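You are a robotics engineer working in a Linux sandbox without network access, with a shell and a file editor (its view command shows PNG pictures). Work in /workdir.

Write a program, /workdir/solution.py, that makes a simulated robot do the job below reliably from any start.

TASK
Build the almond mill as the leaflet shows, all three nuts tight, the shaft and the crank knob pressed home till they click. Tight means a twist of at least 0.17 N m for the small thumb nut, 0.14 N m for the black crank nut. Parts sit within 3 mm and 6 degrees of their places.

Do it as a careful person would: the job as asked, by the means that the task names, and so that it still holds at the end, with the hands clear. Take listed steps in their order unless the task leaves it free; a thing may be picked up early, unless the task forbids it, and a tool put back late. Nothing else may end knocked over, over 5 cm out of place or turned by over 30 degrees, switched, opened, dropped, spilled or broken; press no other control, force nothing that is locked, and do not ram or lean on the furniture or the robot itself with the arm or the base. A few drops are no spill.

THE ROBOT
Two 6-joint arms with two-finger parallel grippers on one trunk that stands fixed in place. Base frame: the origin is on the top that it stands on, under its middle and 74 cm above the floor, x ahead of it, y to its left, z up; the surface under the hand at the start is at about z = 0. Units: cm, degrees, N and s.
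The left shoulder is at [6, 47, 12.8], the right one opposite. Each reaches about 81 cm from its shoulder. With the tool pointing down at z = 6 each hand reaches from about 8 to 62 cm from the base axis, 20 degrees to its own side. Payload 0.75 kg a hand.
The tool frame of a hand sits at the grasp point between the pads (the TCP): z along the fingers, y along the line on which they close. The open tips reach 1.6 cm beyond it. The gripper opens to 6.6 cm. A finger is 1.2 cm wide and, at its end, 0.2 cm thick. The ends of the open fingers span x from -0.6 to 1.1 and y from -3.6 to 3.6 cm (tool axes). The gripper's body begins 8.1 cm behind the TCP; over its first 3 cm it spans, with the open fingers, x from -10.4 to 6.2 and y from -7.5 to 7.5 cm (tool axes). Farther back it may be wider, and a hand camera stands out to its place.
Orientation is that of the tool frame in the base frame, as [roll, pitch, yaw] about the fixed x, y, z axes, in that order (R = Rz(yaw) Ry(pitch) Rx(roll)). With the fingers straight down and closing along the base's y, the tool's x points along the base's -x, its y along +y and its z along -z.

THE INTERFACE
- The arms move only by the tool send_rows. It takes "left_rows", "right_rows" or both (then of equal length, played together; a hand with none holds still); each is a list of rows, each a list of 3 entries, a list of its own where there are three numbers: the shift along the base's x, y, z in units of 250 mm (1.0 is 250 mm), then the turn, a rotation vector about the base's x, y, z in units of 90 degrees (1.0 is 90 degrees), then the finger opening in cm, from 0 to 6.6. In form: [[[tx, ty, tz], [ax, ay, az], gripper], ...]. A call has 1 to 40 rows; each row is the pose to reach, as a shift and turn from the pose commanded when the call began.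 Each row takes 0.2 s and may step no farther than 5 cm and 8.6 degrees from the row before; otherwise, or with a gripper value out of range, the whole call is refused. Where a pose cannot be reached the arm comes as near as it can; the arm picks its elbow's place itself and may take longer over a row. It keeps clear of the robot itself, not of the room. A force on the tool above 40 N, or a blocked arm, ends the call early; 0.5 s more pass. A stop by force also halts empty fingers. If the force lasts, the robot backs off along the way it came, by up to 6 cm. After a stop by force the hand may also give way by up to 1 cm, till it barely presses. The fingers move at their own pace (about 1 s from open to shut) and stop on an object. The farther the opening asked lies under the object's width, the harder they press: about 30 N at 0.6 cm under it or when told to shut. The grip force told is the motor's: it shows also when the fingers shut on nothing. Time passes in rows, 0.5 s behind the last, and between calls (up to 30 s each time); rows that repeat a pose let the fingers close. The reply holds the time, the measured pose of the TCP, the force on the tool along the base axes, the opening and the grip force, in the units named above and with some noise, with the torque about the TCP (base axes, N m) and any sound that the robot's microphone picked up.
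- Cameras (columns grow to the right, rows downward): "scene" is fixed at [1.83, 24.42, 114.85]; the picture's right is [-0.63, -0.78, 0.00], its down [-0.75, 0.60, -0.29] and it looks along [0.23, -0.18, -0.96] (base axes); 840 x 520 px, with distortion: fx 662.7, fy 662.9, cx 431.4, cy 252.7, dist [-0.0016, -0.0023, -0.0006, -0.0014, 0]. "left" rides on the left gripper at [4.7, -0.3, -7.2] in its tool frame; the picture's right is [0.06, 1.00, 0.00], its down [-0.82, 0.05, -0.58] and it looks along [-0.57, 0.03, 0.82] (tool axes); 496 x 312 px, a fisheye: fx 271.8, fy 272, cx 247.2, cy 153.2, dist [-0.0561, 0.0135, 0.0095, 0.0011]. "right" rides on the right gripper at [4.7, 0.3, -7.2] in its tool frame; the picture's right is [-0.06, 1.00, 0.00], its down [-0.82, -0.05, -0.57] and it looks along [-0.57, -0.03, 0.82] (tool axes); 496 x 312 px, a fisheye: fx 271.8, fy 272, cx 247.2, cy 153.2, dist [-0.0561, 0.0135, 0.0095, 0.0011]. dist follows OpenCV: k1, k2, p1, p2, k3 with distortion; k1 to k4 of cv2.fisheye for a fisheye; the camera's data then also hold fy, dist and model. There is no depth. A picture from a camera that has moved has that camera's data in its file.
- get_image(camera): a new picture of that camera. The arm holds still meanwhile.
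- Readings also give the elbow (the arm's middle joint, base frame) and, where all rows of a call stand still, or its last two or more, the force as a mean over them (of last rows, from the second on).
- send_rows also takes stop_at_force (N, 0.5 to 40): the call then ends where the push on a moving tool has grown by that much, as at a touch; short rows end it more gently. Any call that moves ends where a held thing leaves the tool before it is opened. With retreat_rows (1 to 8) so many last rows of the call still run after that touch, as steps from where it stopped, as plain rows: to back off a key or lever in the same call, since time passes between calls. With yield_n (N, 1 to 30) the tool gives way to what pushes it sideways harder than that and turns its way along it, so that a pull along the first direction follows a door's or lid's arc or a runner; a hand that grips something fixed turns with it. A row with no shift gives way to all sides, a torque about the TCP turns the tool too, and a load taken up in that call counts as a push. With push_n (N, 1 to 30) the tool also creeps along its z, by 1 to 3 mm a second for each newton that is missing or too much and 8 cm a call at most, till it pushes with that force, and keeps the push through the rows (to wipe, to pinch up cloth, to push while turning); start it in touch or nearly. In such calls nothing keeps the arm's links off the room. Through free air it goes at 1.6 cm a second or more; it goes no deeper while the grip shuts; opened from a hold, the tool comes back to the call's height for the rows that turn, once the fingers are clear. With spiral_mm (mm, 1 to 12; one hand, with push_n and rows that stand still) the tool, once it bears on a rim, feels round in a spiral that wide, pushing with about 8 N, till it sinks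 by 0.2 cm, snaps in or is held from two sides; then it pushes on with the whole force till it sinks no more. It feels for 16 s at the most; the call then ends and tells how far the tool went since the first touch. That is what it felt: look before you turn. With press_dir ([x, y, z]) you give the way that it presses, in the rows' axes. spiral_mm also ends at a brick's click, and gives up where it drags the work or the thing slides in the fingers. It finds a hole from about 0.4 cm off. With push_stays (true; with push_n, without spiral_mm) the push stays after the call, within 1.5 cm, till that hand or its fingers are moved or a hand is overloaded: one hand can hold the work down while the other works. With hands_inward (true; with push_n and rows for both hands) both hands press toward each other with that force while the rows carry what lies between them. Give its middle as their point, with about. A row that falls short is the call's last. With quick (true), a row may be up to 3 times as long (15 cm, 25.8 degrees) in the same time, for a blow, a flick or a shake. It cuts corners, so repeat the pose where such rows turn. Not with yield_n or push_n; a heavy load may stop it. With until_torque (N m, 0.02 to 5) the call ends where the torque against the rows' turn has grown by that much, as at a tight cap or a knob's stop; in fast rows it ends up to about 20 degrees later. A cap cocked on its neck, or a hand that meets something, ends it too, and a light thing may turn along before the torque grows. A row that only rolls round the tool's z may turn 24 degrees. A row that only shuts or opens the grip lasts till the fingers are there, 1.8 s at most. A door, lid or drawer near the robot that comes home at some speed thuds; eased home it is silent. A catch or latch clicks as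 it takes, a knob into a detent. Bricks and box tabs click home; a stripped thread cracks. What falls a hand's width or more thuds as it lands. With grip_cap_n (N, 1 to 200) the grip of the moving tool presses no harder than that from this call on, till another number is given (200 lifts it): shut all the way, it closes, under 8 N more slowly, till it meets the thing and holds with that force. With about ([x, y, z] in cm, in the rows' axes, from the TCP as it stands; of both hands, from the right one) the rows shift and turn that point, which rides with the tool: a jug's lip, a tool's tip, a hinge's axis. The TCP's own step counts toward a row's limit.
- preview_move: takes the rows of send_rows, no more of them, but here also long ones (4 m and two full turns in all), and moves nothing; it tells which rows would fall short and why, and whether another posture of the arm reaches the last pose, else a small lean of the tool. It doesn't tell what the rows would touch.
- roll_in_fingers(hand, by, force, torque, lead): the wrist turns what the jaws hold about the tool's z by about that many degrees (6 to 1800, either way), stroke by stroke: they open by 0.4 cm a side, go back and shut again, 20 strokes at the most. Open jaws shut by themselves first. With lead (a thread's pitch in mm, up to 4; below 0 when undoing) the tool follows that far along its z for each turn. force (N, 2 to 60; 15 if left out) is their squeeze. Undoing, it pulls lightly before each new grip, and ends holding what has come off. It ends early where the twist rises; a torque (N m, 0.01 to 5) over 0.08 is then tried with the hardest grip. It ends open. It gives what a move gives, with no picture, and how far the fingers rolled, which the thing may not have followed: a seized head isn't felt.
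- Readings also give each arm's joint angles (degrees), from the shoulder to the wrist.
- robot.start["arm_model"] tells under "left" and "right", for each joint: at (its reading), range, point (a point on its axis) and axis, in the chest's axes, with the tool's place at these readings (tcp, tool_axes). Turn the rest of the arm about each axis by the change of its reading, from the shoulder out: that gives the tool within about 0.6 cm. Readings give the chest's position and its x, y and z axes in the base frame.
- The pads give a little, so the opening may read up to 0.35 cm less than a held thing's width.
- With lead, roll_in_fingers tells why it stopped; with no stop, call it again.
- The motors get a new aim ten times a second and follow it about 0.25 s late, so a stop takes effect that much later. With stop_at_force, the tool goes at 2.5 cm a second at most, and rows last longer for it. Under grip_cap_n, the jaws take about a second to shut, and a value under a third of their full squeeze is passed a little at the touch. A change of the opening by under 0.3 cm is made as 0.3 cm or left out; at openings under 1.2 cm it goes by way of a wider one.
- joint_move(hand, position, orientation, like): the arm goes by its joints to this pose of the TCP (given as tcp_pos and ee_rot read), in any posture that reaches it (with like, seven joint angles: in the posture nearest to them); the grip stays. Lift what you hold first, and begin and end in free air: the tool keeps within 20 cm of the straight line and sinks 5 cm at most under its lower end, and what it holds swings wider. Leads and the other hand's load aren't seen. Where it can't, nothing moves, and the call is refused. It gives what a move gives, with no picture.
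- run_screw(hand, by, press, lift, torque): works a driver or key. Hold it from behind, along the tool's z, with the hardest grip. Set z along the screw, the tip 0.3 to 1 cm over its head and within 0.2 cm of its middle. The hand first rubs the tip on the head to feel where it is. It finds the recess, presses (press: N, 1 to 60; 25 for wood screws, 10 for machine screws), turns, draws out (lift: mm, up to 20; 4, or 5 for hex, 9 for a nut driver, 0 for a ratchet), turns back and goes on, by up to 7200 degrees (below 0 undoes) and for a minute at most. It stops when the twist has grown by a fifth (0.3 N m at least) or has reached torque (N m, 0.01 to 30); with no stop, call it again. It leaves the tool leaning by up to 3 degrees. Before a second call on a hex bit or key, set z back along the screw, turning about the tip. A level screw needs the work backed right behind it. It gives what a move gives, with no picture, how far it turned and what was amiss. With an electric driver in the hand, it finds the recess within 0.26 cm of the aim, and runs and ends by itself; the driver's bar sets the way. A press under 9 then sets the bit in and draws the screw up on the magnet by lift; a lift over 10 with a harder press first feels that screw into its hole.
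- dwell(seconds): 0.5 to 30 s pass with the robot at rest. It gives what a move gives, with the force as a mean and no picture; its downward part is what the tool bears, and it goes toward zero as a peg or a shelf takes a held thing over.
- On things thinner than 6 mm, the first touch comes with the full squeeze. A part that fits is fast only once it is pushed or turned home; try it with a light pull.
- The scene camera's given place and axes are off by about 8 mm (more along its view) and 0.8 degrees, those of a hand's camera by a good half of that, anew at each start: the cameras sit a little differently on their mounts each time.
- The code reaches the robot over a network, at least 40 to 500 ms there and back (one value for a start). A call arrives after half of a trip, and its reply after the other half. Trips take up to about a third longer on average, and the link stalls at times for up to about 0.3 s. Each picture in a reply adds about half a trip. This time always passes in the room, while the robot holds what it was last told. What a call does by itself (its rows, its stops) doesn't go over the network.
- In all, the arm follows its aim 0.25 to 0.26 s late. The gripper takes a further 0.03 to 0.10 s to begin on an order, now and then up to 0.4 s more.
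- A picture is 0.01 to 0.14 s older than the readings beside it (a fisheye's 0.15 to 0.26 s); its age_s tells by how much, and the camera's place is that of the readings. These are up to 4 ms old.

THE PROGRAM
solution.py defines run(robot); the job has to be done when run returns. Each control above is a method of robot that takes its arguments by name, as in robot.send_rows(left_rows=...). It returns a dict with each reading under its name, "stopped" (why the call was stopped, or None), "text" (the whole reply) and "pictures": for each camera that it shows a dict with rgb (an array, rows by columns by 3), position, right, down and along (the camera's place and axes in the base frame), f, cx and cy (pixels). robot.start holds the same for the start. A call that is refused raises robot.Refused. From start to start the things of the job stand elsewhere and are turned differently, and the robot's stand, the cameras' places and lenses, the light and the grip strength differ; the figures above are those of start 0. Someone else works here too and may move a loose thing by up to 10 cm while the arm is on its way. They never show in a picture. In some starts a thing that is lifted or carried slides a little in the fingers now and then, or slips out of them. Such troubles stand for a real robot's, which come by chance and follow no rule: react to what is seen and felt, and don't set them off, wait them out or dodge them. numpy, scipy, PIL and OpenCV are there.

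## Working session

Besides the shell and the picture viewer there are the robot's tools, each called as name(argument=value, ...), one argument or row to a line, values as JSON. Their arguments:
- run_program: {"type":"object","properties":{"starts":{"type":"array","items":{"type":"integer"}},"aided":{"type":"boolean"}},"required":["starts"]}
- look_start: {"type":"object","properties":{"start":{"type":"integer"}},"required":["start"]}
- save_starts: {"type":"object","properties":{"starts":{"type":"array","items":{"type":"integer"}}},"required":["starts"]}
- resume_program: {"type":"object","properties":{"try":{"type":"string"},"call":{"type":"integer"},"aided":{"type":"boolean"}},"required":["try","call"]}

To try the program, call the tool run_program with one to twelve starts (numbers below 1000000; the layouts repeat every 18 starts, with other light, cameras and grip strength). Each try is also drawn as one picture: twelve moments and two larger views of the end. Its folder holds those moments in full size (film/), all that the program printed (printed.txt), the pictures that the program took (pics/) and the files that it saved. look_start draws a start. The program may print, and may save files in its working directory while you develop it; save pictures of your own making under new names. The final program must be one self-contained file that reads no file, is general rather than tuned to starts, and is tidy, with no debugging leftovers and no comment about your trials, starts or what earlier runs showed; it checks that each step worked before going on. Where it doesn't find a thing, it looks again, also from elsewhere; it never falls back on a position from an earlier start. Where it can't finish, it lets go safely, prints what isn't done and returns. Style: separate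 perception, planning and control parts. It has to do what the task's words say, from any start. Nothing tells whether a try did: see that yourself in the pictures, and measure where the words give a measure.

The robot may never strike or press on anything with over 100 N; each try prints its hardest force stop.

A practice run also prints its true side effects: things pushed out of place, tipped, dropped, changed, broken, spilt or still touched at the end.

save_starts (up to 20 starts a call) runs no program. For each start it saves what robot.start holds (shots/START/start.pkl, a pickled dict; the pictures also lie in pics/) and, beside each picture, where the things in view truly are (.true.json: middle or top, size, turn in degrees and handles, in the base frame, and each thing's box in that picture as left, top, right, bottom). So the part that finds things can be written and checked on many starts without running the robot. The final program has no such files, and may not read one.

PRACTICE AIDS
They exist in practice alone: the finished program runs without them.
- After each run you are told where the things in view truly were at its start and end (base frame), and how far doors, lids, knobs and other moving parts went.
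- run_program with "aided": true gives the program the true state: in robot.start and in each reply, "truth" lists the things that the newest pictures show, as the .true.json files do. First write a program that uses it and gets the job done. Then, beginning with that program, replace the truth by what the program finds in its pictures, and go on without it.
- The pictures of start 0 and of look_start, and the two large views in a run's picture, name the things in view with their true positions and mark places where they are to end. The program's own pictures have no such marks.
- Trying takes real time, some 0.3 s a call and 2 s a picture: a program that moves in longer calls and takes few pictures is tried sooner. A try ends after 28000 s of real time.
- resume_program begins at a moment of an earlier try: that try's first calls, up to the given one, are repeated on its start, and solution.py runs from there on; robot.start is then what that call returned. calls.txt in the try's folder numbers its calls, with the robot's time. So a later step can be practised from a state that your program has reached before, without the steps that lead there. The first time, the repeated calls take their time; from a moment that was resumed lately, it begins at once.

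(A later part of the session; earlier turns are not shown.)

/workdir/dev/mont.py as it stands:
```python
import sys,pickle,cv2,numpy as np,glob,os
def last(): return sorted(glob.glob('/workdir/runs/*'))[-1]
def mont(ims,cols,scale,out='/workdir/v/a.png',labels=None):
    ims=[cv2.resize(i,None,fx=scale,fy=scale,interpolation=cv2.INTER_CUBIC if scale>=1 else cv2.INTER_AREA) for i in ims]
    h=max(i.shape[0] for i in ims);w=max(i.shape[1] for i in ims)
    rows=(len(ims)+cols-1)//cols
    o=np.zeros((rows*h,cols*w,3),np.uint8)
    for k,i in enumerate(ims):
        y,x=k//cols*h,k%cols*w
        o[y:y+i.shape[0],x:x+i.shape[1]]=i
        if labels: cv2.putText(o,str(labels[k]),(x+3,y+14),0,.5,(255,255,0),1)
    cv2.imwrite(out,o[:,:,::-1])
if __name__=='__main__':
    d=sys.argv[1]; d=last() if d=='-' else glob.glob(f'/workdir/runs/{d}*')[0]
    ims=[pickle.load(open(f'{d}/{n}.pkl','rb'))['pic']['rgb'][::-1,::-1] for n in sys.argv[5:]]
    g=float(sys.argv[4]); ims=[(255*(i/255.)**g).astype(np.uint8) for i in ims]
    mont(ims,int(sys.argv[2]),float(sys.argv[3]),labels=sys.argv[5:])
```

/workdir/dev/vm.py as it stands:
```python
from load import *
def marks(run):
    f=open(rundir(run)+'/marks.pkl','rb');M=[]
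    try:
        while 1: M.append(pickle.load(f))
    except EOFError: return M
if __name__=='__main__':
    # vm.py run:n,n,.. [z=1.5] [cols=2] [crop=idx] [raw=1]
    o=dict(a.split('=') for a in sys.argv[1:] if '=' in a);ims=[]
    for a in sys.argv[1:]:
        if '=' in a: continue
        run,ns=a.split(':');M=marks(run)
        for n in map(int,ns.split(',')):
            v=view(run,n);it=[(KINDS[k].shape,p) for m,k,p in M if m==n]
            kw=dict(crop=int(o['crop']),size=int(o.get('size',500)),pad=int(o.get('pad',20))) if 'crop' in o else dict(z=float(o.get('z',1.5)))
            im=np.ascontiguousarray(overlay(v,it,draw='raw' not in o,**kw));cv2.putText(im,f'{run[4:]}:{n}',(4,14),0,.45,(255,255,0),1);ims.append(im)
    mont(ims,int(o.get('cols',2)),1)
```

```bash
cd /workdir/dev; cat lg.sh; cat harness.py | head -80; f=/workdir/runs/030_start27/printed.txt; n=$(grep -n '===== black' $f | head -1 | cut -d: -f1); tail -n +$n $f | cut -c1-200 | head -70
```

```text
#!/bin/bash
# lg.sh run_start pattern [from to] [width]
awk -F'[][]' -v a=${3:-0} -v b=${4:-99999} '$2>=a && $2<=b' /workdir/runs/${1%_*}_start${1#*_}/log.txt | grep -aE "$2" | sed -E 's/  +/ /g; s/\[ /[/g; s/ \]/]/g; s/([^0-9])0\./\1./g' | cut -c1-${5:-170}

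# ---- development harness ----
import pickle as _pk, time as _time, os as _os
np.set_printoptions(precision=2,suppress=True,linewidth=170)
_LOG=open('log.txt','w'); _N=[0]; TRUTH=[]
def log(*a): print('[%d]'%_N[0],*a,file=_LOG,flush=True)
_call=Link.call
def _c(self,control,**k):
    r=_call(self,control,**k); _N[0]+=1
    if r.get('truth'): TRUTH[:]=r['truth']
    with open('calls.pkl','ab') as f: _pk.dump((_N[0],control,k,{a:b for a,b in r.items() if a not in('pictures','truth','arm_model')},_ORD[:]),f)
    _ORD[:]=[]
    if control!='get_image':
        h=k.get('hand') or ('left' if 'left_rows' in k else 'right')
        extra=[l for l in r['text'].split('\n') if not l.startswith(('left_','right_','chest','time_s','left joints','right joints'))]
        log('   .',control[:4],h[0],len(k.get(h+'_rows',())),{a:b for a,b in k.items() if 'rows' not in a and a!='hand'} or '','t',r['time_s'],r[h+'_tcp_pos'],'F',r[h+'_wrist_force'],'Tz',r[h+'_ft_torque'][2],'w',r[h+'_gripper_width'],r[h+'_grip_force'],*extra)
    return r
Link.call=_c
_ORD=[];_sd=Arm._send
def _s(self,orders,**k): _ORD[:]=[np.array(orders),self.bias,self.calibration.joints];return _sd(self,orders,**k)
Arm._send=_s
_vi=View.__init__
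def _v(self,picture,calibration,*a):
    _vi(self,picture,calibration,*a); self.n=_N[0]
    _pk.dump((picture,calibration.joints,calibration.mount,calibration.kinematics and calibration.kinematics.sign,a,list(TRUTH)),open('v%d.pkl'%_N[0],'wb'))
View.__init__=_v
def truth(kind,near=None):
    c=[t for t in TRUTH if t['name']==kind.name]
    if not c: return None
    t=min(c,key=lambda t:norm(np.array(t['centre'])-near[:3,3]) if near is not None else 0)
    return t['centre'],t['yaw'],t['tilt']
def show(kind,pose): return '%s yaw %.1f tilt %.1f'%(apply(pose,(0,-.8,2.35) if kind is DRAWER else kind.shape.middle),yaw_of(pose),tilt_of(pose))
_li=Link.__init__
def _l(self,robot):
    _li(self,robot)
    if 'arm_model' not in self.readings: log('no arm model');self.readings['arm_model']=_pk.load(open('/workdir/shots/0/start.pkl','rb'))['arm_model']
    TRUTH[:]=robot.start.get('truth') or []
Link.__init__=_l
_KINDS={k.name:k for k in list(globals().values()) if isinstance(k,Kind)}
def mark(view,kind,pose):
    with open('marks.pkl','ab') as f: _pk.dump((view.n,kind.name,pose),f)
_ARM=('ordered_opening','lead','bias','order','anchored')
def checkpoint(b):
    d=dict(time=b.link.readings['time_s'],tcp=b.link.readings['left_tcp_pos'],n=_N[0],done=len(b.done),away=b.hands.away,clutter=b.planner.clutter.heights,model=b.link.readings['arm_model'],
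      things=[(t.kind.name,t.pose,t.fitted,t in b.mill.parts.values(),t.kind.shape.low,t.kind.shape.high) for t in b.things],
      arms={h:([getattr(a,k) for k in _ARM],a.calibration.joints,a.calibration.mount) for h,a in b.hands.arms.items()})
    _pk.dump(d,open('state_%02d_%d.pkl'%(len(b.done),_N[0]),'wb'));log('CHECKPOINT',len(b.done),'cpu %.0f'%_time.process_time(),_time.strftime('%H:%M:%S'))
def resume(b):
    import glob
    r=b.link.readings
    if r['time_s']<1: return False
    ds=[_pk.load(open(f,'rb')) for f in glob.glob('/workdir/runs/*/state_*.pkl')]
    d=min(ds,key=lambda d:norm(np.array(d['tcp'])-r['left_tcp_pos'])+abs(d['time']-r['time_s'])/50);_N[0]=d['n']
    log('RESUME',d['done'],d['time'],r['time_s'],d['tcp'],r['left_tcp_pos'])
    b.done[:]=LEAFLET[:d['done']];b.hands.away=d['away'];c=b.planner.clutter=Clutter.__new__(Clutter);c.heights=d['clutter']
    for n,p,f,m,lo,hi in d['things']:
        t=Thing(_KINDS.get(n) or Kind(n,SILVER,Shape(block(lo[0],hi[0],lo[1],hi[1],lo[2],hi[2]))),p,f);b.things.append(t)
        if m: b.mill.parts[t.kind]=t
        if n=='leaflet': b.scout.screens=[t]
    for h,(v,j,m) in d['arms'].items():
        a=b.hands.arms[h];a.calibration.joints,a.calibration.mount=j,m
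        for k,x in zip(_ARM,v): setattr(a,k,x)
    b.go_on();return True
_START=int(_os.getcwd().split('start')[1].split('_')[0])tail: invalid number of lines: ‘+’
```

```bash
cd /workdir/dev; ls /workdir/runs/030_start27/state_1[5-7]*; n=$(ls /workdir/runs/030_start27/state_16_* | sed 's/.*_//; s/.pkl//'); ./lg.sh 030_27 '^\[[0-9]+\] ([A-Z=]|  [a-z])' $n 99999 | head -120
```

```text
/workdir/runs/030_start27/state_15_1106.pkl
/workdir/runs/030_start27/state_16_1186.pkl
/workdir/runs/030_start27/state_17_1365.pkl
[1186] TRACK green deck plate sup .70 165 [-.03 .03 -.02] [-.03 .01 .06] [30.72 6.74 7.66] yaw -86.6 tilt .1 ([31.4, 6.4, 7.7], 93.0, 0)
[1186] PLACED copper spacer sup .81 184 [.13 -.03 -.05] [.54 .44 .] [30.71 6.75 16.75] yaw -56.6 tilt .1 ([31.4, 6.4, 16.9], -35.0, 5)
[1186] CHECKPOINT 16 cpu 93 08:11:12
[1186] ===== black crank nut left cost .4 tilt 0 spot False
[1190] TRACK green deck plate sup .67 167 [.03 -.03 .03] [.01 -. -.04] [30.75 6.71 7.7] yaw -86.7 tilt .1 ([31.4, 6.4, 7.7], 93.0, 0)
[1190] MOUTH sup .52 196 [.03 .01 .] [-. . -.]
[1192] SEEN black crank nut 1 sup .58 129 [-.05 .05 -.] [16.42 2.76 .76] yaw -75.0 tilt .0 None
[1195] go 1.35 lag -.01 bear .1 miss [-.05 .02 .1] err [. . . .]
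[1196] go .90 lag .05 bear 1.2 miss [.1 .01 .1] err [-.03 .01 .06 -.01]
[1197] go .45 lag .03 bear -.5 miss [-. -. .05] err [. .01 .09 .01]
[1198] SEEN black crank nut 2 sup .61 282 [-. .01 -.09] [16.42 2.77 .68] yaw -75.0 tilt .0 None
[1199] go .00 lag -.00 bear -.6 miss [.01 -. -.05] err [. .01 .11 .02]
[1202] GRIPPED black crank nut w 2.7 sup .51 158 moved [.01 -.01 .] d [-.05 .02 -.11]
[1203] go 3.50 lag -.31 bear -7.9 miss [-.11 .03 -.06] err [. . . .]
[1205] HELD black crank nut w 2.7 sup [.71 .71 .7] took 0 same [. -.01 .] slid .03 swung 1.0 [30.93 6.8 21.38] yaw -56.5 tilt .2 None
[1206] go 2.41 lag -.14 bear -2.5 miss [.04 -. .08] err [. . . .]
[1207] go 1.96 lag -.22 bear .3 miss [.01 -.01 .09] err [.02 -. .05 -.08]
[1208] go 1.51 lag .16 bear -.5 miss [. .06 .11] err [.03 -.01 .08 -.17]
[1209] go .71 lag .30 bear 1.2 miss [.04 .04 .11] err [.03 -.01 .08 -.17]
[1210] go .51 lag .25 bear 1.3 miss [.02 .02 .11] err [.03 -.01 .08 -.17]
[1211] go .31 lag .45 bear 3.4 miss [.03 .02 .11] err [.03 -.01 .08 -.17]
[1211] TAP True h -.40 [.03 .02 .11] bear 3.4
[1211] BOTTOM [.03 .02 .11 .76]
[1219] screw aim -98 Tz .13 [-.03 -.07 -.22] 2.7
[1220] screw aim -43 Tz .11 [-.07 .02 -.25] 2.7
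[1221] screw aim 12 Tz .09 [.02 .08 -.26] 2.7
[1222] screw aim 67 Tz .12 [.11 .1 -.28] 2.7
[1223] screw aim 122 Tz .11 [.12 -.01 -.28] 2.7
[1224] screw aim 133 Tz .13 [.11 -.01 -.29] 2.7
[1230] screw aim -98 Tz .08 [-.02 -.02 -.16] 2.66
[1231] screw aim -43 Tz .14 [-.06 .02 -.18] 2.66
[1232] screw aim 12 Tz .09 [-.01 .09 -.21] 2.66
[1233] screw aim 67 Tz .11 [.1 .08 -.23] 2.66
[1234] screw aim 122 Tz .12 [.13 . -.24] 2.66
[1235] screw aim 133 Tz .13 [.12 . -.25] 2.66
[1240] screw aim -98 Tz .09 [-. -.02 -.11] 2.74
[1241] screw aim -43 Tz .08 [-.02 .02 -.11] 2.74
[1242] screw aim 12 Tz .11 [.02 .07 -.13] 2.74
[1243] screw aim 67 Tz .11 [.07 .08 -.15] 2.74
[1244] screw aim 122 Tz .09 [.09 .01 -.15] 2.74
[1245] screw aim 133 Tz .09 [.09 . -.15] 2.74
[1250] screw aim -135 Tz .13 [.01 -.06 -.08] 2.66
[1251] screw aim -117 Tz .14 [.01 -.05 -.08] 2.66
[1252] screw aim -99 Tz .11 [-. -.04 -.08] 2.66
[1253] screw aim -81 Tz .17 [-.01 -.02 -.08] 2.66
[1255] screw aim -63 Tz .09 [-.01 -.01 -.09] 2.66
[1256] screw aim -45 Tz .12 [-.02 .03 -.07] 2.66
[1257] screw aim -27 Tz .08 [-.01 .04 -.08] 2.66
[1258] screw aim -9 Tz .08 [-.01 .07 -.09] 2.66
[1259] screw aim 9 Tz .12 [.01 .07 -.09] 2.66
[1260] screw aim 27 Tz .12 [.03 .08 -.1] 2.66
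[1261] screw aim 45 Tz .12 [.04 .07 -.1] 2.66
[1262] screw aim 63 Tz .08 [.06 .06 -.11] 2.66
[1263] screw aim 81 Tz .07 [.08 .05 -.11] 2.66
[1264] screw aim 99 Tz .08 [.09 .04 -.11] 2.66
[1265] screw aim 117 Tz .11 [.11 .02 -.15] 2.66
[1266] screw aim 133 Tz .06 [.12 -.01 -.16] 2.66
[1271] screw aim -135 Tz .07 [.05 -. -.04] 2.74
[1272] screw aim -117 Tz .10 [.05 .01 -.04] 2.74
[1273] screw aim -99 Tz .08 [.05 -. -.05] 2.74
[1274] screw aim -81 Tz .12 [.04 .02 -.06] 2.74
[1275] screw aim -63 Tz .12 [.04 .01 -.05] 2.74
[1276] screw aim -45 Tz .07 [.04 . -.06] 2.74
[1277] screw aim -27 Tz .14 [.04 .01 -.07] 2.74
[1278] screw aim -9 Tz .12 [.04 .01 -.07] 2.74
[1279] screw aim 9 Tz .13 [.03 .02 -.08] 2.74
[1280] screw aim 27 Tz .07 [.04 .01 -.08] 2.74
[1281] screw aim 45 Tz .13 [.03 .03 -.09] 2.74
[1282] screw aim 63 Tz .12 [.05 .01 -.09] 2.74
[1283] screw aim 81 Tz .10 [.05 .01 -.09] 2.74
[1284] screw aim 99 Tz .08 [.06 .01 -.12] 2.74
[1285] screw aim 117 Tz .12 [.05 .01 -.12] 2.74
[1286] screw aim 133 Tz .08 [.04 .02 -.12] 2.74
[1291] screw aim -135 Tz .11 [.03 .03 .04] 2.66
[1292] screw aim -117 Tz .09 [.04 .03 .04] 2.66
[1293] screw aim -99 Tz .09 [.04 .02 .02] 2.66
[1294] screw aim -81 Tz .08 [.04 .02 .02] 2.66
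[1295] screw aim -63 Tz .15 [.04 .01 .01] 2.66
[1296] screw aim -45 Tz .10 [.04 .01 .02] 2.66
[1297] screw aim -27 Tz .13 [.04 .01 .] 2.66
[1298] screw aim -9 Tz .11 [.04 -. .01] 2.66
[1299] screw aim 9 Tz .07 [.04 -.01 .] 2.66
[1300] screw aim 27 Tz .12 [.03 -.01 -.01] 2.66
[1301] screw aim 45 Tz .07 [.03 -.01 -.02] 2.66
[1302] screw aim 63 Tz .10 [.02 -. -.02] 2.66
[1303] screw aim 81 Tz .15 [.02 -. -.03] 2.66
[1304] screw aim 99 Tz .09 [.01 -. -.03] 2.66
[1305] screw aim 117 Tz .09 [.04 .02 -.05] 2.66
[1306] screw aim 133 Tz .09 [.04 .02 -.06] 2.66
[1311] screw aim -135 Tz .06 [.03 .03 .06] 2.74
[1312] screw aim -117 Tz .08 [.03 .03 .05] 2.74
[1313] screw aim -99 Tz .11 [.02 .04 .05] 2.74
[1314] screw aim -81 Tz .10 [.01 .05 .04] 2.74
[1315] screw aim -63 Tz .08 [.02 .04 .04] 2.74
[1316] screw aim -45 Tz .12 [.02 .04 .04] 2.74
[1317] screw aim -27 Tz .15 [.03 .04 .03] 2.74
[1318] screw aim -9 Tz .06 [.02 .05 .02] 2.74
[1319] screw aim 9 Tz .07 [.03 .04 .02] 2.74
[1320] screw aim 27 Tz .10 [.04 .04 .02] 2.74
[1321] screw aim 45 Tz .10 [.03 .05 .01] 2.74
[1322] screw aim 63 Tz .08 [.05 .04 -.] 2.74
[1323] screw aim 81 Tz .11 [.05 .04 -.] 2.74
[1324] screw aim 99 Tz .12 [.05 . -.03] 2.74
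[1325] screw aim 117 Tz .08 [.05 -.01 -.03] 2.74
[1326] screw aim 133 Tz .09 [.05 -.01 -.04] 2.74
[1331] screw aim -135 Tz .09 [.01 -.06 .06] 2.66
[1332] screw aim -117 Tz .13 [-.01 -.04 .06] 2.66
[1333] screw aim -99 Tz .11 [-.03 -.02 .05] 2.66
[1334] screw aim -81 Tz .13 [-.03 -.01 .06] 2.66
[1335] screw aim -63 Tz .12 [-.03 . .04] 2.66
[1336] screw aim -45 Tz .10 [-.02 .01 .04] 2.66
[1337] screw aim -27 Tz .09 [-.01 .02 .03] 2.66
[1338] screw aim -9 Tz .14 [.01 .04 .02] 2.66
[1339] screw aim 9 Tz .13 [.02 .09 .02] 2.66
[1340] screw aim 27 Tz .10 [.05 .09 .01] 2.66
[1341] screw aim 45 Tz .13 [.07 .08 .01] 2.66
[1342] screw aim 63 Tz .26 [.08 .06 -.02] 2.66
[1344] screw aim 81 Tz .19 [.05 .02 -.03] 2.66
[1346] screw aim 99 Tz .28 [.2 .08 .02] 2.7
[1348] screw aim 117 Tz .26 [.56 .08 -.01] 2.62
```

```bash
cd /workdir/dev; ./lg.sh 030_27 '^\[[0-9]+\] ([A-Z=]|  (tighten|screw|press))' 1348 99999 | head -50; for s in 23 18; do echo == $s; n=$(ls /workdir/runs/030_start$s/state_16_* | sed 's/.*_//; s/.pkl//'); ./lg.sh 030_$s '^\[[0-9]+\] ([A-Z=])' $n 99999 | head -24; done
```

```text
[1348] screw aim 117 Tz .26 [.56 .08 -.01] 2.62
[1350] screw aim 133 Tz .20 [.88 -.09 .01] 2.36
[1355] tighten aim 135.7 lag .86 Tz .26 [.23 . .01] 2.66
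[1356] tighten aim 138.7 lag .86 Tz .32 [.24 -.01 .01] 2.66
[1357] tighten aim 141.7 lag .66 Tz .17 [.26 -.04 .02] 2.66
[1358] tighten aim 144.7 lag .44 Tz .20 [.3 -.07 .03] 2.62
[1359] tighten aim 147.7 lag .51 Tz .26 [.3 -.1 .03] 2.62
[1360] tighten aim 150.7 lag .70 Tz .14 [.32 -.12 .03] 2.62
[1361] tighten aim 153.7 lag .32 Tz .20 [.32 -.13 .02] 2.62
[1362] tighten aim 156.7 lag .92 Tz .34 [.34 -.16 .03] 2.58
[1364] SCREW True (np.float64(-153.0), np.float64(153.0))
[1365] CHECKPOINT 17 cpu 95 08:18:06
[1365] ===== crank knob left cost 3.7 tilt -25 spot False
[1370] TRACK green deck plate sup .74 289 [-.01 .05 .02] [.01 .01 -.22] [30.74 6.76 7.72] yaw -86.9 tilt .1 ([31.4, 6.4, 7.7], 93.0, 0)
[1370] MOUTH sup .70 353 [.05 .16 .05] [1.63 1.72 -6.86]
[1372] SEEN crank knob 1 sup .54 155 [.03 -.07 .] [9.16 33.39 1.86] yaw -75.0 tilt .0 None
[1379] SEEN crank knob 2 sup .59 283 [. . .05] [9.16 33.39 1.91] yaw -75.0 tilt .0 None
[1383] GRIPPED crank knob w 2.66 sup .68 119 moved [. -.03 .] d [-.05 . -.09]
[1386] HELD crank knob w 2.66 sup [.87 .87 .87] took 0 same [. -.01 -.] slid -.03 swung -.3 [30.42 -.06 21.85] yaw 86.1 tilt 2.3 None
[1391] TAP True h -.61 [-.03 .02 -.16] bear .6
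[1393] BOTTOM [-.06 .03 -.24 .17]
[1394] press 7 [30.43 .32 19.29] bear 5.2
[1395] press 10 [30.16 .28 18.8] bear 5.4
[1396] press 13 [30.06 .27 18.7] bear 8.0
[1404] TRACK green deck plate sup .70 258 [-.01 -.03 -.04] [.02 .02 .06] [30.73 6.73 7.68] yaw -86.8 tilt .1 ([31.4, 6.4, 7.7], 93.0, 0)
[1404] PLACED crank knob sup .18 263 [-.21 .7 .09] [.99 .99 -.] [31.11 -.2 17.68] yaw 93.2 tilt .1 None
[1408] TRACK green deck plate sup .59 61 [-.06 -.08 .] [-. . -.03] [30.67 6.65 7.69] yaw -86.9 tilt .1 ([31.4, 6.4, 7.7], 93.0, 0)
[1408] MOUTH sup .38 126 [.1 -.06 -.] [-.4 .9 -11.65]
[1418] press 7 [30.69 .38 19.46] bear 1.3
[1419] PRESS False [-.74 .23 .14 -1.83]
[1422] SETBACK the crank knob does not click home
[1429] TRACK green deck plate sup .49 53 [.04 .04 .] [-. . .01] [30.71 6.69 7.69] yaw -86.9 tilt .1 ([31.4, 6.4, 7.7], 93.0, 0)
[1429] TRACK green deck plate sup .49 53 [.04 .04 -.01] [-. . .01] [30.71 6.69 7.68] yaw -86.9 tilt .1 ([31.4, 6.4, 7.7], 93.0, 0)
[1429] MOUTH sup .43 152 [.13 .05 .] [-.48 1.01 -22.51]
[1438] press 7 [28.25 .72 20.18] bear 2.3
[1439] PRESS False [-.51 -.12 -.11 -1.12]
[1442] SETBACK the crank knob does not click home
[1449] TRACK green deck plate sup .54 53 [.04 .04 .] [-.01 . -.06] [30.71 6.69 7.69] yaw -86.9 tilt .1 ([31.4, 6.4, 7.7], 93.0, 0)
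[1449] MOUTH sup .43 155 [.08 -.18 -.01] [.36 1.09 -21.73]
[1459] press 7 [28.35 .4 19.72] bear 1.4
[1460] PRESS False [-.48 . .09 -1.47]
[1463] SETBACK the crank knob does not click home
[1470] TRACK green deck plate sup .59 58 [-.03 -.01 .] [-.01 . .06] [30.69 6.68 7.69] yaw -86.9 tilt .1 ([31.4, 6.4, 7.7], 93.0, 0)
[1470] MOUTH sup .50 145 [-.04 .17 -.01] [.67 1.4 -16.75]
[1479] press 7 [28.82 .55 19.89] bear 1.9
[1480] PRESS False [-.53 .05 -.07 -1.3]
[1483] SETBACK the crank knob does not click home
[1490] TRACK green deck plate sup .55 56 [-.01 .01 .] [-.01 . .01] [30.68 6.69 7.69] yaw -86.9 tilt .1 ([31.4, 6.4, 7.7], 93.0, 0)
[1490] MOUTH sup .44 149 [-.03 .15 -.] [.39 1.43 -17.45]
[1499] press 7 [28.73 .58 19.86] bear 2.3
== 23
[1130] TRACK green deck plate sup .79 162 [-.01 .02 .] [.01 .02 -.08] [33.43 9.58 7.65] yaw -95.0 tilt .2 ([33.4, 9.8, 7.7], 85.0, 0)
[1130] PLACED copper spacer sup .81 188 [.05 -. .15] [1.06 -.1 .] [33.41 9.56 16.74] yaw -50.0 tilt .2 ([33.3, 9.7, 16.9], -119.0, 5)
[1130] CHECKPOINT 16 cpu 90 08:10:18
[1130] ===== black crank nut left cost .2 tilt 0 spot False
[1134] TRACK green deck plate sup .81 164 [.03 -.01 -.01] [.01 .02 .04] [33.46 9.56 7.64] yaw -94.9 tilt .2 ([33.4, 9.8, 7.7], 85.0, 0)
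[1134] MOUTH sup .57 186 [.02 .01 .] [-. . .]
[1136] SEEN black crank nut 1 sup .86 126 [-.01 .03 -.] [35.28 25.31 .7] yaw -30.0 tilt .0 None
[1142] SEEN black crank nut 2 sup .72 280 [.01 -.01 -.] [35.29 25.3 .7] yaw -30.0 tilt .0 None
[1146] GRIPPED black crank nut w 2.62 sup .63 134 moved [-. .01 .] d [.11 . -.01]
[1149] HELD black crank nut w 2.62 sup [.79 .77 .81] took 0 same [-. . .] slid .01 swung 1.8 [33.15 9.6 21.41] yaw -49.8 tilt .2 None
[1154] TAP False h -.34 [-.01 .04 -.14] bear 2.8
[1158] TAP False h -.33 [-.02 .01 -.23] bear 5.0
[1161] TAP False h -.34 [-.02 .02 -.] bear 5.6
[1164] TAP False h -.05 [.06 .06 .] bear 3.6
[1167] TAP False h -.32 [-.04 .02 -.09] bear 3.2
[1170] TAP False h .02 [.1 . .] bear 5.7
[1173] TAP False h -.04 [.04 .08 .03] bear 3.5
[1176] TAP False h .01 [.06 -.1 -.19] bear 4.7
[1183] TRACK green deck plate sup .76 163 [-. .01 -.02] [.02 .01 .08] [33.45 9.58 7.62] yaw -94.9 tilt .2 ([33.4, 9.8, 7.7], 85.0, 0)
[1183] MOUTH sup .36 199 [.01 .01 -.] [-. . .]
[1185] HELD black crank nut w 2.62 sup [.72 .7 .74] took 0 same [-. . .] slid .02 swung 1.7 [33.34 9.56 21.3] yaw -50.5 tilt .7 None
[1189] TAP False h -.02 [.03 -.01 .08] bear 4.9
[1192] TAP False h -.28 [-.01 .05 -.] bear 6.2
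[1196] TAP False h -.30 [-.04 .06 .12] bear 8.5
== 18
[1172] TRACK green deck plate sup .79 153 [.02 -.01 -.03] [-.02 .03 -.01] [35.19 9.7 7.75] yaw -80.5 tilt .2 ([35.2, 9.6, 7.7], 99.0, 0)
[1172] PLACED copper spacer sup .74 189 [.11 -.03 .13] [.15 -.01 .] [35.16 9.7 16.84] yaw -50.5 tilt .2 ([35.2, 9.6, 16.9], 85.0, 5)
[1172] CHECKPOINT 16 cpu 89 08:15:46
[1172] ===== black crank nut left cost .5 tilt 0 spot False
[1176] TRACK green deck plate sup .74 166 [-.01 -.01 -.01] [-. .02 -.04] [35.19 9.69 7.74] yaw -80.5 tilt .2 ([35.2, 9.6, 7.7], 99.0, 0)
[1176] MOUTH sup .51 199 [. -. .] [. . .]
[1178] SEEN black crank nut 1 sup .71 127 [-.05 -.06 -.] [33.34 23.99 .73] yaw -45.0 tilt .0 None
[1184] SEEN black crank nut 2 sup .64 286 [.02 .02 .05] [33.36 24.02 .78] yaw -45.0 tilt .0 None
[1188] GRIPPED black crank nut w 2.66 sup .55 156 moved [-. -.02 -.] d [-.09 .03 -.15]
[1191] HELD black crank nut w 2.66 sup [.58 .57 .7] took 0 same [-. -. -.] slid -.01 swung 2.5 [35.16 9.52 21.37] yaw -50.7 tilt .3 None
[1196] TAP False h -.29 [.03 .02 -.] bear 6.0
[1199] TAP False h -.28 [. .01 -.11] bear 2.3
[1202] TAP False h -.29 [.01 -. -.02] bear 1.7
[1205] TAP False h -.26 [-.01 .03 -.11] bear 2.5
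[1208] TAP False h -.24 [-.03 .04 -.] bear 2.0
[1211] TAP False h -.24 [-. .04 -.01] bear 1.7
[1214] TAP False h -.24 [-.01 .04 -.21] bear 8.0
[1218] TAP False h -.24 [-.03 .04 -.21] bear 3.2
[1222] SETBACK the left arm was stopped: stopped in row 5 (left hand): the held thing left the tool; the commanded pose is now the measured one
[1286] GIVEUP the black crank nut cannot be found
```

```bash
cd /workdir/dev; cat load.py | head -50; cat > tr.py <<'E'
import sys,glob,pickle
run,a=sys.argv[1],int(sys.argv[2]); names=sys.argv[3].split(',')
d='/workdir/runs/%s_start%s/'%tuple(run.split('_'))
ns=sorted(int(f.split('/v')[-1][:-4]) for f in glob.glob(d+'v*.pkl'))
last=None
for n in ns:
    if n<a: continue
    T=pickle.load(open(d+'v%d.pkl'%n,'rb'))[-1]
    s=' | '.join('%s %s y%s t%s'%(t['name'].split()[-1],t['centre'],t['yaw'],t['tilt']) for k in names for t in T if k in t['name'])
    if s!=last: print(n,s)
    last=s
E
python3 tr.py 030_27 1100 'mill shaft,mill crank,black crank,knob,bridge'
```

```text
import os
os.environ.setdefault('OMP_NUM_THREADS','1')
import glob,pickle,sys,time,json
exec(compile(''.join(open(f).read() for f in sorted(glob.glob('/workdir/dev/src/*.py'))),'/workdir/dev/all.py','exec'))
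open('/workdir/dev/all.py','w').write(''.join(open(f).read() for f in sorted(glob.glob('/workdir/dev/src/*.py'))))
from mont import mont
np.set_printoptions(precision=2,suppress=True,linewidth=170)
ST=pickle.load(open('/workdir/shots/0/start.pkl','rb'))
KIN={h:Kinematics(ST['arm_model'][h],np.array([0,0,12.8])) for h in HANDS}
def rundir(d): return sorted(glob.glob('/workdir/runs/*'))[-1] if d=='-' else glob.glob(f'/workdir/runs/{d}_*')[0]
def oldview(run,name,cal=None):
    d=pickle.load(open(f'{rundir(run)}/{name}.pkl','rb'));h=d['cam']
    if h=='scene': return View(d['pic'],Calibration())
    q=KIN[h].angles(d[h+'_joint angles'])
    v=View(d['pic'],cal[h] if cal else Calibration(KIN[h]),q,make_pose(d[h+'_tcp_pos'],KIN[h].forward(q)[:3,:3]),d[h+'_gripper_width']);v.hand=h;v.name=name
    return v
def overlay(v,items,z=3,crop=None,gamma=.6,others=(),pad=12,size=None,draw=True):
    im=(255*(v.rgb/255.)**gamma).astype(np.uint8);P=[]
    for sh,T in items: P.append(outline(v,sh,T,[o for o in list(items)+list(others) if o[1] is not T],spacing=3).pixels)
    x0=y0=0
    if crop is not None:
        a=v.project(apply(items[crop][1],items[crop][0].hull));c=(a.min(0)+a.max(0))/2;r=min((a.max(0)-a.min(0)).max()/2+pad,156)
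        x0,y0=np.clip(c-r,0,v.size-2*r).astype(int);im=im[y0:y0+int(2*r),x0:x0+int(2*r)]
        if size: z=size/im.shape[0]
    im=cv2.resize(im,None,fx=z,fy=z,interpolation=cv2.INTER_CUBIC)
    for p,col in zip(P if draw else [],itertools.cycle([(255,0,0),(0,255,255),(255,0,255),(0,0,255)])):
        for u in p: cv2.circle(im,tuple(np.rint(((u-(x0,y0)+.5)*z-.5)*8).astype(int).tolist()),5,col,-1,cv2.LINE_AA,3)
    return im[::-1,::-1] if v.fisheye else im
def view(run,n):
    pic,j,m,sg,a,tr=pickle.load(open(f'{rundir(run)}/v{n}.pkl','rb'))
    h=None if sg is None else 'left' if sg<0 else 'right'
    v=View(pic,Calibration(KIN.get(h),j,m),*a);v.truth=tr;v.hand=h;v.n=n;return v
def views(run): return [view(run,n) for n in sorted(int(os.path.basename(f)[1:-4]) for f in glob.glob(rundir(run)+'/v*.pkl'))]
def rundir(d): return sorted(glob.glob('/workdir/runs/*'))[-1] if d=='-' else f'/workdir/runs/{d}' if '_' in d else glob.glob(f'/workdir/runs/{d}_*')[0]
KINDS={k.name:k for k in list(globals().values()) if isinstance(k,Kind)}
def true_pose(t):
    k=KINDS[t['name']];return upright(t['centre'],t['yaw'])@shift(*-(np.array((0,-.8,2.35)) if k is DRAWER else k.shape.middle))
def truths(V):
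    D={(t['name'],tuple(t['centre'])):t for v in V for t in v.truth if t['name'] in KINDS};out=[]
    for t in D.values():
        P=true_pose(t);k=KINDS[t['name']];P[2,3]=.4 if k in(PANEL,SHAFT) else 0;out.append(Thing(k,P))
    return out
def survey(run):
    V=views(run);cal={h:Calibration(KIN[h],*c) for h,c in pickle.load(open(rundir(run)+'/cal.pkl','rb')).items()}
    for v in V:
        if v.hand: v.calibrate(cal[v.hand])
    return V,cal
def dots(im,u,col=(255,0,0),z=1,r=1):
    im=np.ascontiguousarray(im)
    for p in u: cv2.circle(im,tuple(np.rint(((p+.5)*z-.5)*8).astype(int).tolist()),int(8*r),col,-1,cv2.LINE_AA,3)
1104 shaft [31.4, 6.4, 12.7] y-72.0 t0 | crank [31.6, 3.1, 16.1] y-87.0 t5 | bridge [31.4, 6.4, 13.8] y-87.0 t0
1106 crank [31.6, 3.1, 16.1] y-87.0 t5 | bridge [31.4, 6.4, 13.8] y-87.0 t0
1116 crank [32.4, 3.2, 16.1] y-73.0 t6 | bridge [31.4, 6.4, 13.7] y-87.0 t0
1121 crank [32.5, 3.3, 16.1] y-71.0 t5 | bridge [31.4, 6.4, 13.8] y-87.0 t0
1157 shaft [31.4, 6.4, 12.7] y-67.0 t0 | crank [32.5, 3.3, 16.1] y-71.0 t5 | bridge [31.4, 6.4, 13.8] y-87.0 t0
1170 crank [32.5, 3.3, 16.1] y-71.0 t5 | bridge [31.4, 6.4, 13.8] y-87.0 t0
1192 shaft [31.4, 6.4, 12.7] y-67.0 t0 | crank [32.5, 3.3, 16.1] y-71.0 t5 | bridge [31.4, 6.4, 13.8] y-87.0 t0
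1205 crank [32.5, 3.3, 16.1] y-71.0 t5 | bridge [31.4, 6.4, 13.8] y-87.0 t0
1368 shaft [31.4, 6.4, 12.7] y-156.0 t0 | crank [31.2, 3.1, 16.2] y-94.0 t2 | bridge [31.4, 6.4, 13.8] y-87.0 t0
1370 crank [31.2, 3.1, 16.2] y-94.0 t2 | bridge [31.4, 6.4, 13.8] y-87.0 t0
1372 shaft [31.4, 6.4, 12.7] y-156.0 t0 | crank [31.2, 3.1, 16.2] y-94.0 t2 | bridge [31.4, 6.4, 13.8] y-87.0 t0
1402 shaft [31.5, 6.4, 12.8] y-157.0 t1 | crank [31.0, 3.0, 16.1] y-99.0 t6 | bridge [31.4, 6.4, 13.8] y-87.0 t0
1404 crank [31.0, 3.0, 16.1] y-99.0 t6 | bridge [31.4, 6.4, 13.8] y-87.0 t0
1427 crank [30.4, 2.9, 16.0] y-108.0 t8 | bridge [31.3, 6.3, 13.8] y-88.0 t0
1447 crank [30.3, 2.8, 16.0] y-108.0 t9 | bridge [31.3, 6.2, 13.8] y-89.0 t0
1468 crank [30.4, 2.6, 15.9] y-105.0 t9 | bridge [31.3, 6.1, 13.8] y-89.0 t0
1488 crank [30.3, 2.6, 15.9] y-106.0 t10 | bridge [31.3, 6.1, 13.8] y-89.0 t0
```

```bash
cd /workdir/dev; ./lg.sh 030_27 '.' 1386 1400 230; cat /workdir/runs/030_start27/printed.txt | tail -5; ls /workdir/runs/030_start27/ | grep -v '^v\|^state' 
```

```text
[1386] HELD crank knob w 2.66 sup [.87 .87 .87] took 0 same [. -.01 -.] slid -.03 swung -.3 [30.42 -.06 21.85] yaw 86.1 tilt 2.3 None
[1387] . send l 4 t 2011.3 [30.86, -.47, 22.82] F [7.6, -10.7, 3.9] Tz -.04 w 2.66 33.3
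[1387] go 2.80 lag -.19 bear -.7 miss [-.02 -.06 .26] err [. . . .]
[1388] . send l 3 t 2012.5 [30.81, -.43, 22.49] F [-.5, .6, 2.2] Tz .07 w 2.66 33.6
[1388] go 2.35 lag -.07 bear .4 miss [.01 -.01 -.05] err [-.01 -.03 .16 -.11]
[1389] . send l 3 t 2013.8 [30.81, -.4, 22.08] F [1.7, -2.5, 3.3] Tz -.01 w 2.66 33.0
[1389] go 1.90 lag -.03 bear .8 miss [.05 .02 -.05] err [-.01 -.03 .14 -.14]
[1390] . send l 3 t 2015.0 [30.75, -.47, 21.39] F [2.2, -3.4, 3.2] Tz -.01 w 2.66 33.0
[1390] go 1.10 lag .09 bear .4 miss [-.02 .1 -.19] err [. -.03 .12 -.14]
[1391] . send l 3 t 2016.2 [30.8, -.49, 21.14] F [1.9, -2.2, 3.2] Tz -.05 w 2.66 32.5
[1391] go .80 lag .14 bear .6 miss [-.03 .02 -.16] err [. -.03 .12 -.14]
[1391] TAP True h -.61 [-.03 .02 -.16] bear .6
[1392] . send l 3 t 2017.4 [30.77, -.48, 20.56] F [3.2, -4.3, 2.8] Tz -.07 w 2.66 33.0
[1392] go .00 lag .36 bear -.1 miss [-.02 .05 -.07] err [. -.03 .12 -.14]
[1393] . send l 3 t 2018.7 [30.8, -.5, 20.37] F [3.0, -3.8, 5.6] Tz -.05 w 2.66 33.4
[1393] go -.30 lag .47 bear 2.8 miss [-.04 .02 -.16] err [. -.03 .12 -.14]
[1393] BOTTOM [-.06 .03 -.24 .17]
[1394] . send l 3 t 2019.9 [30.73, -.52, 20.21] F [-1.0, -1.2, 7.4] Tz .03 w 2.66 33.4
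[1394] press 7 [30.43 .32 19.29] bear 5.2
[1395] . send l 3 t 2021.1 [30.46, -.57, 19.71] F [-1.4, -2.0, 7.7] Tz .03 w 2.66 32.7 heard: pop
[1395] press 10 [30.16 .28 18.8] bear 5.4
[1396] . send l 3 t 2022.3 [30.36, -.58, 19.61] F [1.1, -5.7, 10.9] Tz .07 w 2.66 33.6
[1396] press 13 [30.06 .27 18.7] bear 8.0
[1397] . send l 2 t 2023.3 [30.27, -.7, 19.69] F [.3, -1.5, 2.5] Tz .06 w 2.66 33.0
[1398] . send l 1 t 2024.1 [30.24, -.7, 19.72] F [-2.3, 1.5, .3] Tz .01 w 2.66 32.9
[1399] . send l 2 t 2025.3 [30.18, -.71, 19.75] F [-.8, 2.0, -.1] Tz .08 w 3.65 .1
[1400] . send l 5 t 2027.0 [30.05, -.66, 22.07] F [-1.2, 3.4, -3.4] Tz -.08 w 3.65 .0
[1400] go 2.50 lag -.19 bear -4.9 miss [-.03 -.07 -.08] err [. . . .]
Stopped: the crank knob does not click home. Not done: crank knob.
calls.pkl
calls.txt
film
film.png
log.txt
marks.pkl
pics
printed.txt
solution.py
```

```bash
cd /workdir/dev; for s in 31 33 30; do echo == $s; n=$(ls /workdir/runs/030_start$s/state_16_* | sed 's/.*_//; s/.pkl//'); python3 tr.py 030_$s $n 'mill shaft,mill crank,black crank,knob' | head -12;  ./lg.sh 030_$s 'heard' $n 99999 200 | head -5; done; python3 - <<'E'
import pickle,glob
T=pickle.load(open('/workdir/runs/030_start27/v1368.pkl','rb'))[-1]
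for t in T[:16]:
    if 'nut' in t['name'] or 'shaft' in t['name']: print(t)
E
```

```text
== 31
1261 shaft [36.8, 11.0, 12.7] y-80.0 t0 | crank [40.2, 10.8, 16.1] y-3.0 t5
1267 crank [40.2, 10.8, 16.1] y-3.0 t5
1273 shaft [36.8, 11.0, 12.7] y-80.0 t0 | crank [40.2, 10.8, 16.1] y-3.0 t5
1277 crank [40.2, 10.8, 16.1] y-3.0 t5
1280 shaft [36.8, 11.0, 12.7] y-80.0 t0 | crank [40.2, 10.8, 16.1] y-3.0 t5
1314 shaft [36.8, 11.0, 12.7] y-80.0 t0 | crank [40.2, 10.7, 16.1] y-4.0 t5
1384 shaft [36.8, 11.0, 12.7] y-79.0 t0 | crank [40.2, 10.7, 16.1] y-4.0 t5
1404 crank [40.2, 10.7, 16.1] y-4.0 t5
1410 shaft [36.8, 11.0, 12.7] y-79.0 t0 | crank [40.2, 10.7, 16.1] y-4.0 t5
1414 crank [40.2, 10.7, 16.1] y-4.0 t5
1417 shaft [36.8, 11.0, 12.7] y-79.0 t0 | crank [40.2, 10.7, 16.1] y-4.0 t5
1526 crank [40.2, 10.7, 16.1] y-4.0 t5
[1768] . send l 3 t 2796.7 [43.38, 8.64, 19.08] F [4.0, -3.1, 8.8] Tz .07 w 2.66 32.7 heard: pop
== 33
1178 shaft [34.7, 9.9, 12.7] y-77.0 t0 | crank [34.7, 6.6, 16.1] y-90.0 t5 | nut [34.7, 24.4, 0.8] y120.0 t0
1180 shaft [34.7, 9.9, 12.7] y-77.0 t0 | crank [34.7, 6.6, 16.1] y-90.0 t5
1184 shaft [34.7, 9.9, 12.7] y-77.0 t0 | crank [34.7, 6.6, 16.1] y-90.0 t5 | nut [34.7, 24.4, 0.8] y120.0 t0
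1194 shaft [34.7, 9.9, 12.7] y-77.0 t0 | crank [34.7, 6.6, 16.1] y-90.0 t5 | nut [34.6, 24.3, 0.8] y120.0 t0
1197 shaft [34.7, 9.9, 12.7] y-77.0 t0 | crank [34.7, 6.6, 16.1] y-90.0 t5
1305 shaft [34.7, 9.9, 12.7] y-77.0 t0 | crank [34.7, 6.6, 16.1] y-90.0 t5 | nut [34.6, 24.4, 3.3] y120.0 t0
1318 shaft [34.7, 9.9, 12.7] y-77.0 t0 | crank [34.7, 6.6, 16.1] y-90.0 t5
1322 shaft [34.7, 9.9, 12.7] y-77.0 t0 | crank [34.7, 6.6, 16.1] y-90.0 t5 | nut [34.7, 24.4, 0.8] y120.0 t0
1332 shaft [34.7, 9.9, 12.7] y-77.0 t0 | crank [34.7, 6.6, 16.1] y-90.0 t5 | nut [34.6, 24.3, 0.8] y120.0 t0
1335 shaft [34.7, 9.9, 12.7] y-77.0 t0 | crank [34.7, 6.6, 16.1] y-90.0 t5
1440 shaft [34.7, 9.9, 12.7] y-77.0 t0 | crank [34.7, 6.6, 16.1] y-90.0 t5 | nut [34.6, 24.3, 3.3] y120.0 t1
1452 shaft [34.7, 9.9, 12.7] y-77.0 t0 | crank [34.7, 6.6, 16.1] y-90.0 t5
[1888] . send l 3 t 3067.6 [31.73, 3.59, 18.96] F [-1.3, .7, 5.2] Tz .01 w 2.64 29.2 heard: pop
== 30
1199 crank [36.1, 12.5, 16.1] y179.0 t5
1222 shaft [39.4, 12.5, 12.7] y-92.0 t0 | crank [36.1, 12.5, 16.1] y179.0 t5
1224 crank [36.1, 12.5, 16.1] y179.0 t5
1228 shaft [39.4, 12.5, 12.7] y-92.0 t0 | crank [36.1, 12.5, 16.1] y179.0 t5
1241 crank [36.1, 12.5, 16.1] y179.0 t5
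1554 crank [36.6, 14.2, 16.1] y148.0 t5
1861 crank [38.5, 15.7, 16.1] y106.0 t5
2168 crank [40.7, 15.6, 16.1] y67.0 t5
2477 crank [42.4, 14.1, 16.1] y29.0 t5
{'name': 'small thumb nut', 'centre': [25.6, 11.7, 8.3], 'size': [2.5, 2.5, 1.5], 'yaw': -70.0, 'tilt': 0, 'foot_top_z': [7.6, 9.1]}
{'name': 'small thumb nut', 'centre': [37.2, 1.3, 8.3], 'size': [2.5, 2.5, 1.5], 'yaw': 80.0, 'tilt': 0, 'foot_top_z': [7.6, 9.1]}
{'name': 'mill shaft', 'centre': [31.4, 6.4, 12.7], 'size': [0.8, 0.8, 11.4], 'yaw': -156.0, 'tilt': 0, 'foot_top_z': [7.0, 18.4]}
```

```bash
cd /workdir/dev; s=30; n=$(ls /workdir/runs/030_start$s/state_16_* | sed 's/.*_//; s/.pkl//'); ./lg.sh 030_$s '^\[[0-9]+\] +(tighten|screw|SCREW|SETB)' $n 99999 | awk '/screw aim/{printf "%s%s ", ($4<-90&&p>0?"\n":""), $6; p=$4} /tighten/{printf "T%s ", $8} /SCREW|SETB/{print $0}' | head -24 | cut -c1-220
```

```text
[1214] SETBACK the right arm was stopped: stopped in row 5 (right hand): the held thing left the tool; the commanded pose is now the measured one
.15 .14 .11 .10 .12 .12 
.12 .12 .14 .14 .11 .15 
.11 .13 .08 .10 .08 .13 
.09 .13 .13 .11 .09 .13 .07 .09 .09 .14 .10 .11 .07 .10 .11 .09 
.10 .12 .14 .15 .07 .14 .10 .12 .09 .10 .11 .12 .11 .11 .13 .13 
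.11 .08 .09 .11 .11 .12 .14 .12 .15 .09 .09 .11 .10 .11 .10 .13 
.09 .06 .11 .12 .13 .12 .09 .09 .10 .08 .09 .08 .09 .11 .11 .09 
.13 .13 .09 .11 .13 .07 .06 .08 .08 .10 .12 .11 .12 .09 .11 .09 
.18 .17 .10 .11 .12 .10 .14 .12 .10 .12 .12 .10 .14 .17 .14 .14 
.10 .12 .10 .16 .11 .10 .12 .13 .13 .09 .12 .10 .13 .11 .10 .13 
.10 .11 .07 .11 .12 .14 .12 .08 .10 .11 .07 .09 .10 .08 .12 .07 
.10 .14 .09 .09 .10 .08 .12 .08 .07 .12 .09 .08 .10 .11 .09 .09 
.08 .07 .12 .07 .12 .10 .08 .07 .10 .09 .12 .10 .13 .13 .08 .05 
.08 .10 .11 .10 .15 .11 .09 .12 .08 .08 .09 .11 .12 .10 .05 .09 
.09 .08 .10 .09 .16 .14 .13 .11 .06 .10 .11 .08 .08 .08 .13 .12 
.10 .11 .08 .12 .09 .09 .08 .08 .14 .13 .02 .09 .13 .10 .12 .11 [1549] SCREW False (np.float64(-153.0), np.float64(153.0))
[1549] SETBACK the black crank nut does not get tight

.13 .15 .17 .13 .14 .13 
.10 .13 .07 .15 .10 .16 
.12 .09 .11 .06 .05 .10 
.06 .09 .11 .12 .11 .09 .13 .09 .08 .09 .10 .08 .08 .09 .09 .03 
.09 .12 .09 .09 .14 .11 .06 .12 .12 .10 .11 .12 .10 .07 .09 .08 
```

```bash
cd /workdir/dev; python3 tr.py 030_30 1100 'spacer,black crank,mill shaft' | head -20; ./lg.sh 030_30 '^\[[0-9]+\] [A-Z=]' 1199 1260 | head -30; ls /workdir/runs/030_start30/film
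```

```text
1102 spacer [34.6, -9.1, 0.4] y158.0 t0 | shaft [39.4, 12.5, 12.7] y-92.0 t0
1111 spacer [34.6, -9.1, 0.4] y158.0 t0
1126 spacer [34.5, -9.1, 0.4] y159.0 t0
1129 spacer [26.3, -1.7, 3.0] y160.0 t0
1141 spacer [26.6, -1.9, 0.4] y159.0 t0
1145 spacer [26.6, -1.9, 0.4] y159.0 t0 | shaft [39.4, 12.5, 12.7] y-92.0 t0
1155 spacer [26.5, -2.0, 0.4] y166.0 t0 | shaft [39.4, 12.5, 12.7] y-92.0 t0
1164 spacer [26.5, -2.0, 0.4] y166.0 t0
1170 spacer [26.5, -2.0, 0.4] y166.0 t0 | shaft [39.4, 12.5, 12.7] y-92.0 t0
1183 spacer [39.7, 12.7, 21.1] y-166.0 t1
1197 spacer [39.4, 12.5, 16.9] y-160.0 t5
1222 spacer [39.4, 12.5, 16.9] y-160.0 t5 | shaft [39.4, 12.5, 12.7] y-92.0 t0
1224 spacer [39.4, 12.5, 16.9] y-160.0 t5
1228 spacer [39.4, 12.5, 16.9] y-160.0 t5 | shaft [39.4, 12.5, 12.7] y-92.0 t0
1241 spacer [39.4, 12.5, 16.9] y-160.0 t5
1554 spacer [39.4, 12.5, 16.9] y-104.0 t5
1861 spacer [39.4, 12.5, 16.9] y-140.0 t5
2168 spacer [39.5, 12.5, 16.9] y116.0 t5
2477 spacer [39.5, 12.5, 16.9] y-50.0 t5
[1199] TRACK green deck plate sup .82 133 [-.01 .01 -.01] [-.03 .03 .01] [38.76 12.04 7.6] yaw 177.7 tilt .3 ([39.4, 12.5, 7.7], -2.0, 0)
[1199] PLACED copper spacer sup .75 208 [-.08 -.07 .26] [.58 .36 -.] [38.79 12.02 16.69] yaw -47.3 tilt .3 ([39.4, 12.5, 16.9], -160.0, 5)
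[1199] CHECKPOINT 16 cpu 92 08:11:18
[1199] ===== black crank nut right cost .4 tilt 7 spot [26. -2.]
[1202] SEEN black crank nut 1 sup .68 120 [.04 .16 -.] [37.06 -1.8 .74] yaw 60.0 tilt .0 None
[1208] SEEN black crank nut 2 sup .74 259 [.08 . -.11] [37.13 -1.8 .63] yaw 60.0 tilt .0 None
[1212] GRIPPED black crank nut w 2.66 sup .72 127 moved [. .02 -.] d [-.05 . -.11]
[1214] SETBACK the right arm was stopped: stopped in row 5 (right hand): the held thing left the tool; the commanded pose is now the measured one
[1222] FOUND black crank nut [37.71 -.54 .73] yaw -.0 tilt .0 None
[1222] ===== black crank nut left cost 1.4 tilt 7 spot False
[1226] TRACK green deck plate sup .83 138 [-.01 . .01] [-.01 . -.] [38.74 12.04 7.6] yaw 177.7 tilt .3 ([39.4, 12.5, 7.7], -2.0, 0)
[1226] MOUTH sup .57 205 [-.01 -. .] [. -. -.]
[1228] SEEN black crank nut 1 sup .55 109 [.63 .5 .] [38.34 -.04 .73] yaw -60.0 tilt .0 None
[1234] SEEN black crank nut 2 sup .47 262 [-.27 -.27 -.19] [38.07 -.31 .54] yaw -60.0 tilt .0 None
[1238] GRIPPED black crank nut w 2.67 sup .31 141 moved [-. .06 .] d [.02 -.05 .]
[1241] HELD black crank nut w 2.67 sup [.3 .65 .43] took 1 same [. -. .] slid .31 swung 19.6 [38.91 12.05 21.06] yaw -47.3 tilt .8 None
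[1246] TAP True h -.82 [-.01 -.08 -.03] bear -.1
[1250] BOTTOM [.07 -.03 -.13 -.4]
00_0s.png
01_110s.png
02_186s.png
03_359s.png
04_555s.png
05_935s.png
06_1151s.png
07_1575s.png
08_1939s.png
09_2641s.png
10_3081s.png
11_3455s.png
```

```bash
cd /workdir/dev; python3 vm.py 030_start30:1228,1234,1241,1554 z=1.4 cols=2 raw=1
```

```text
(no output)
```

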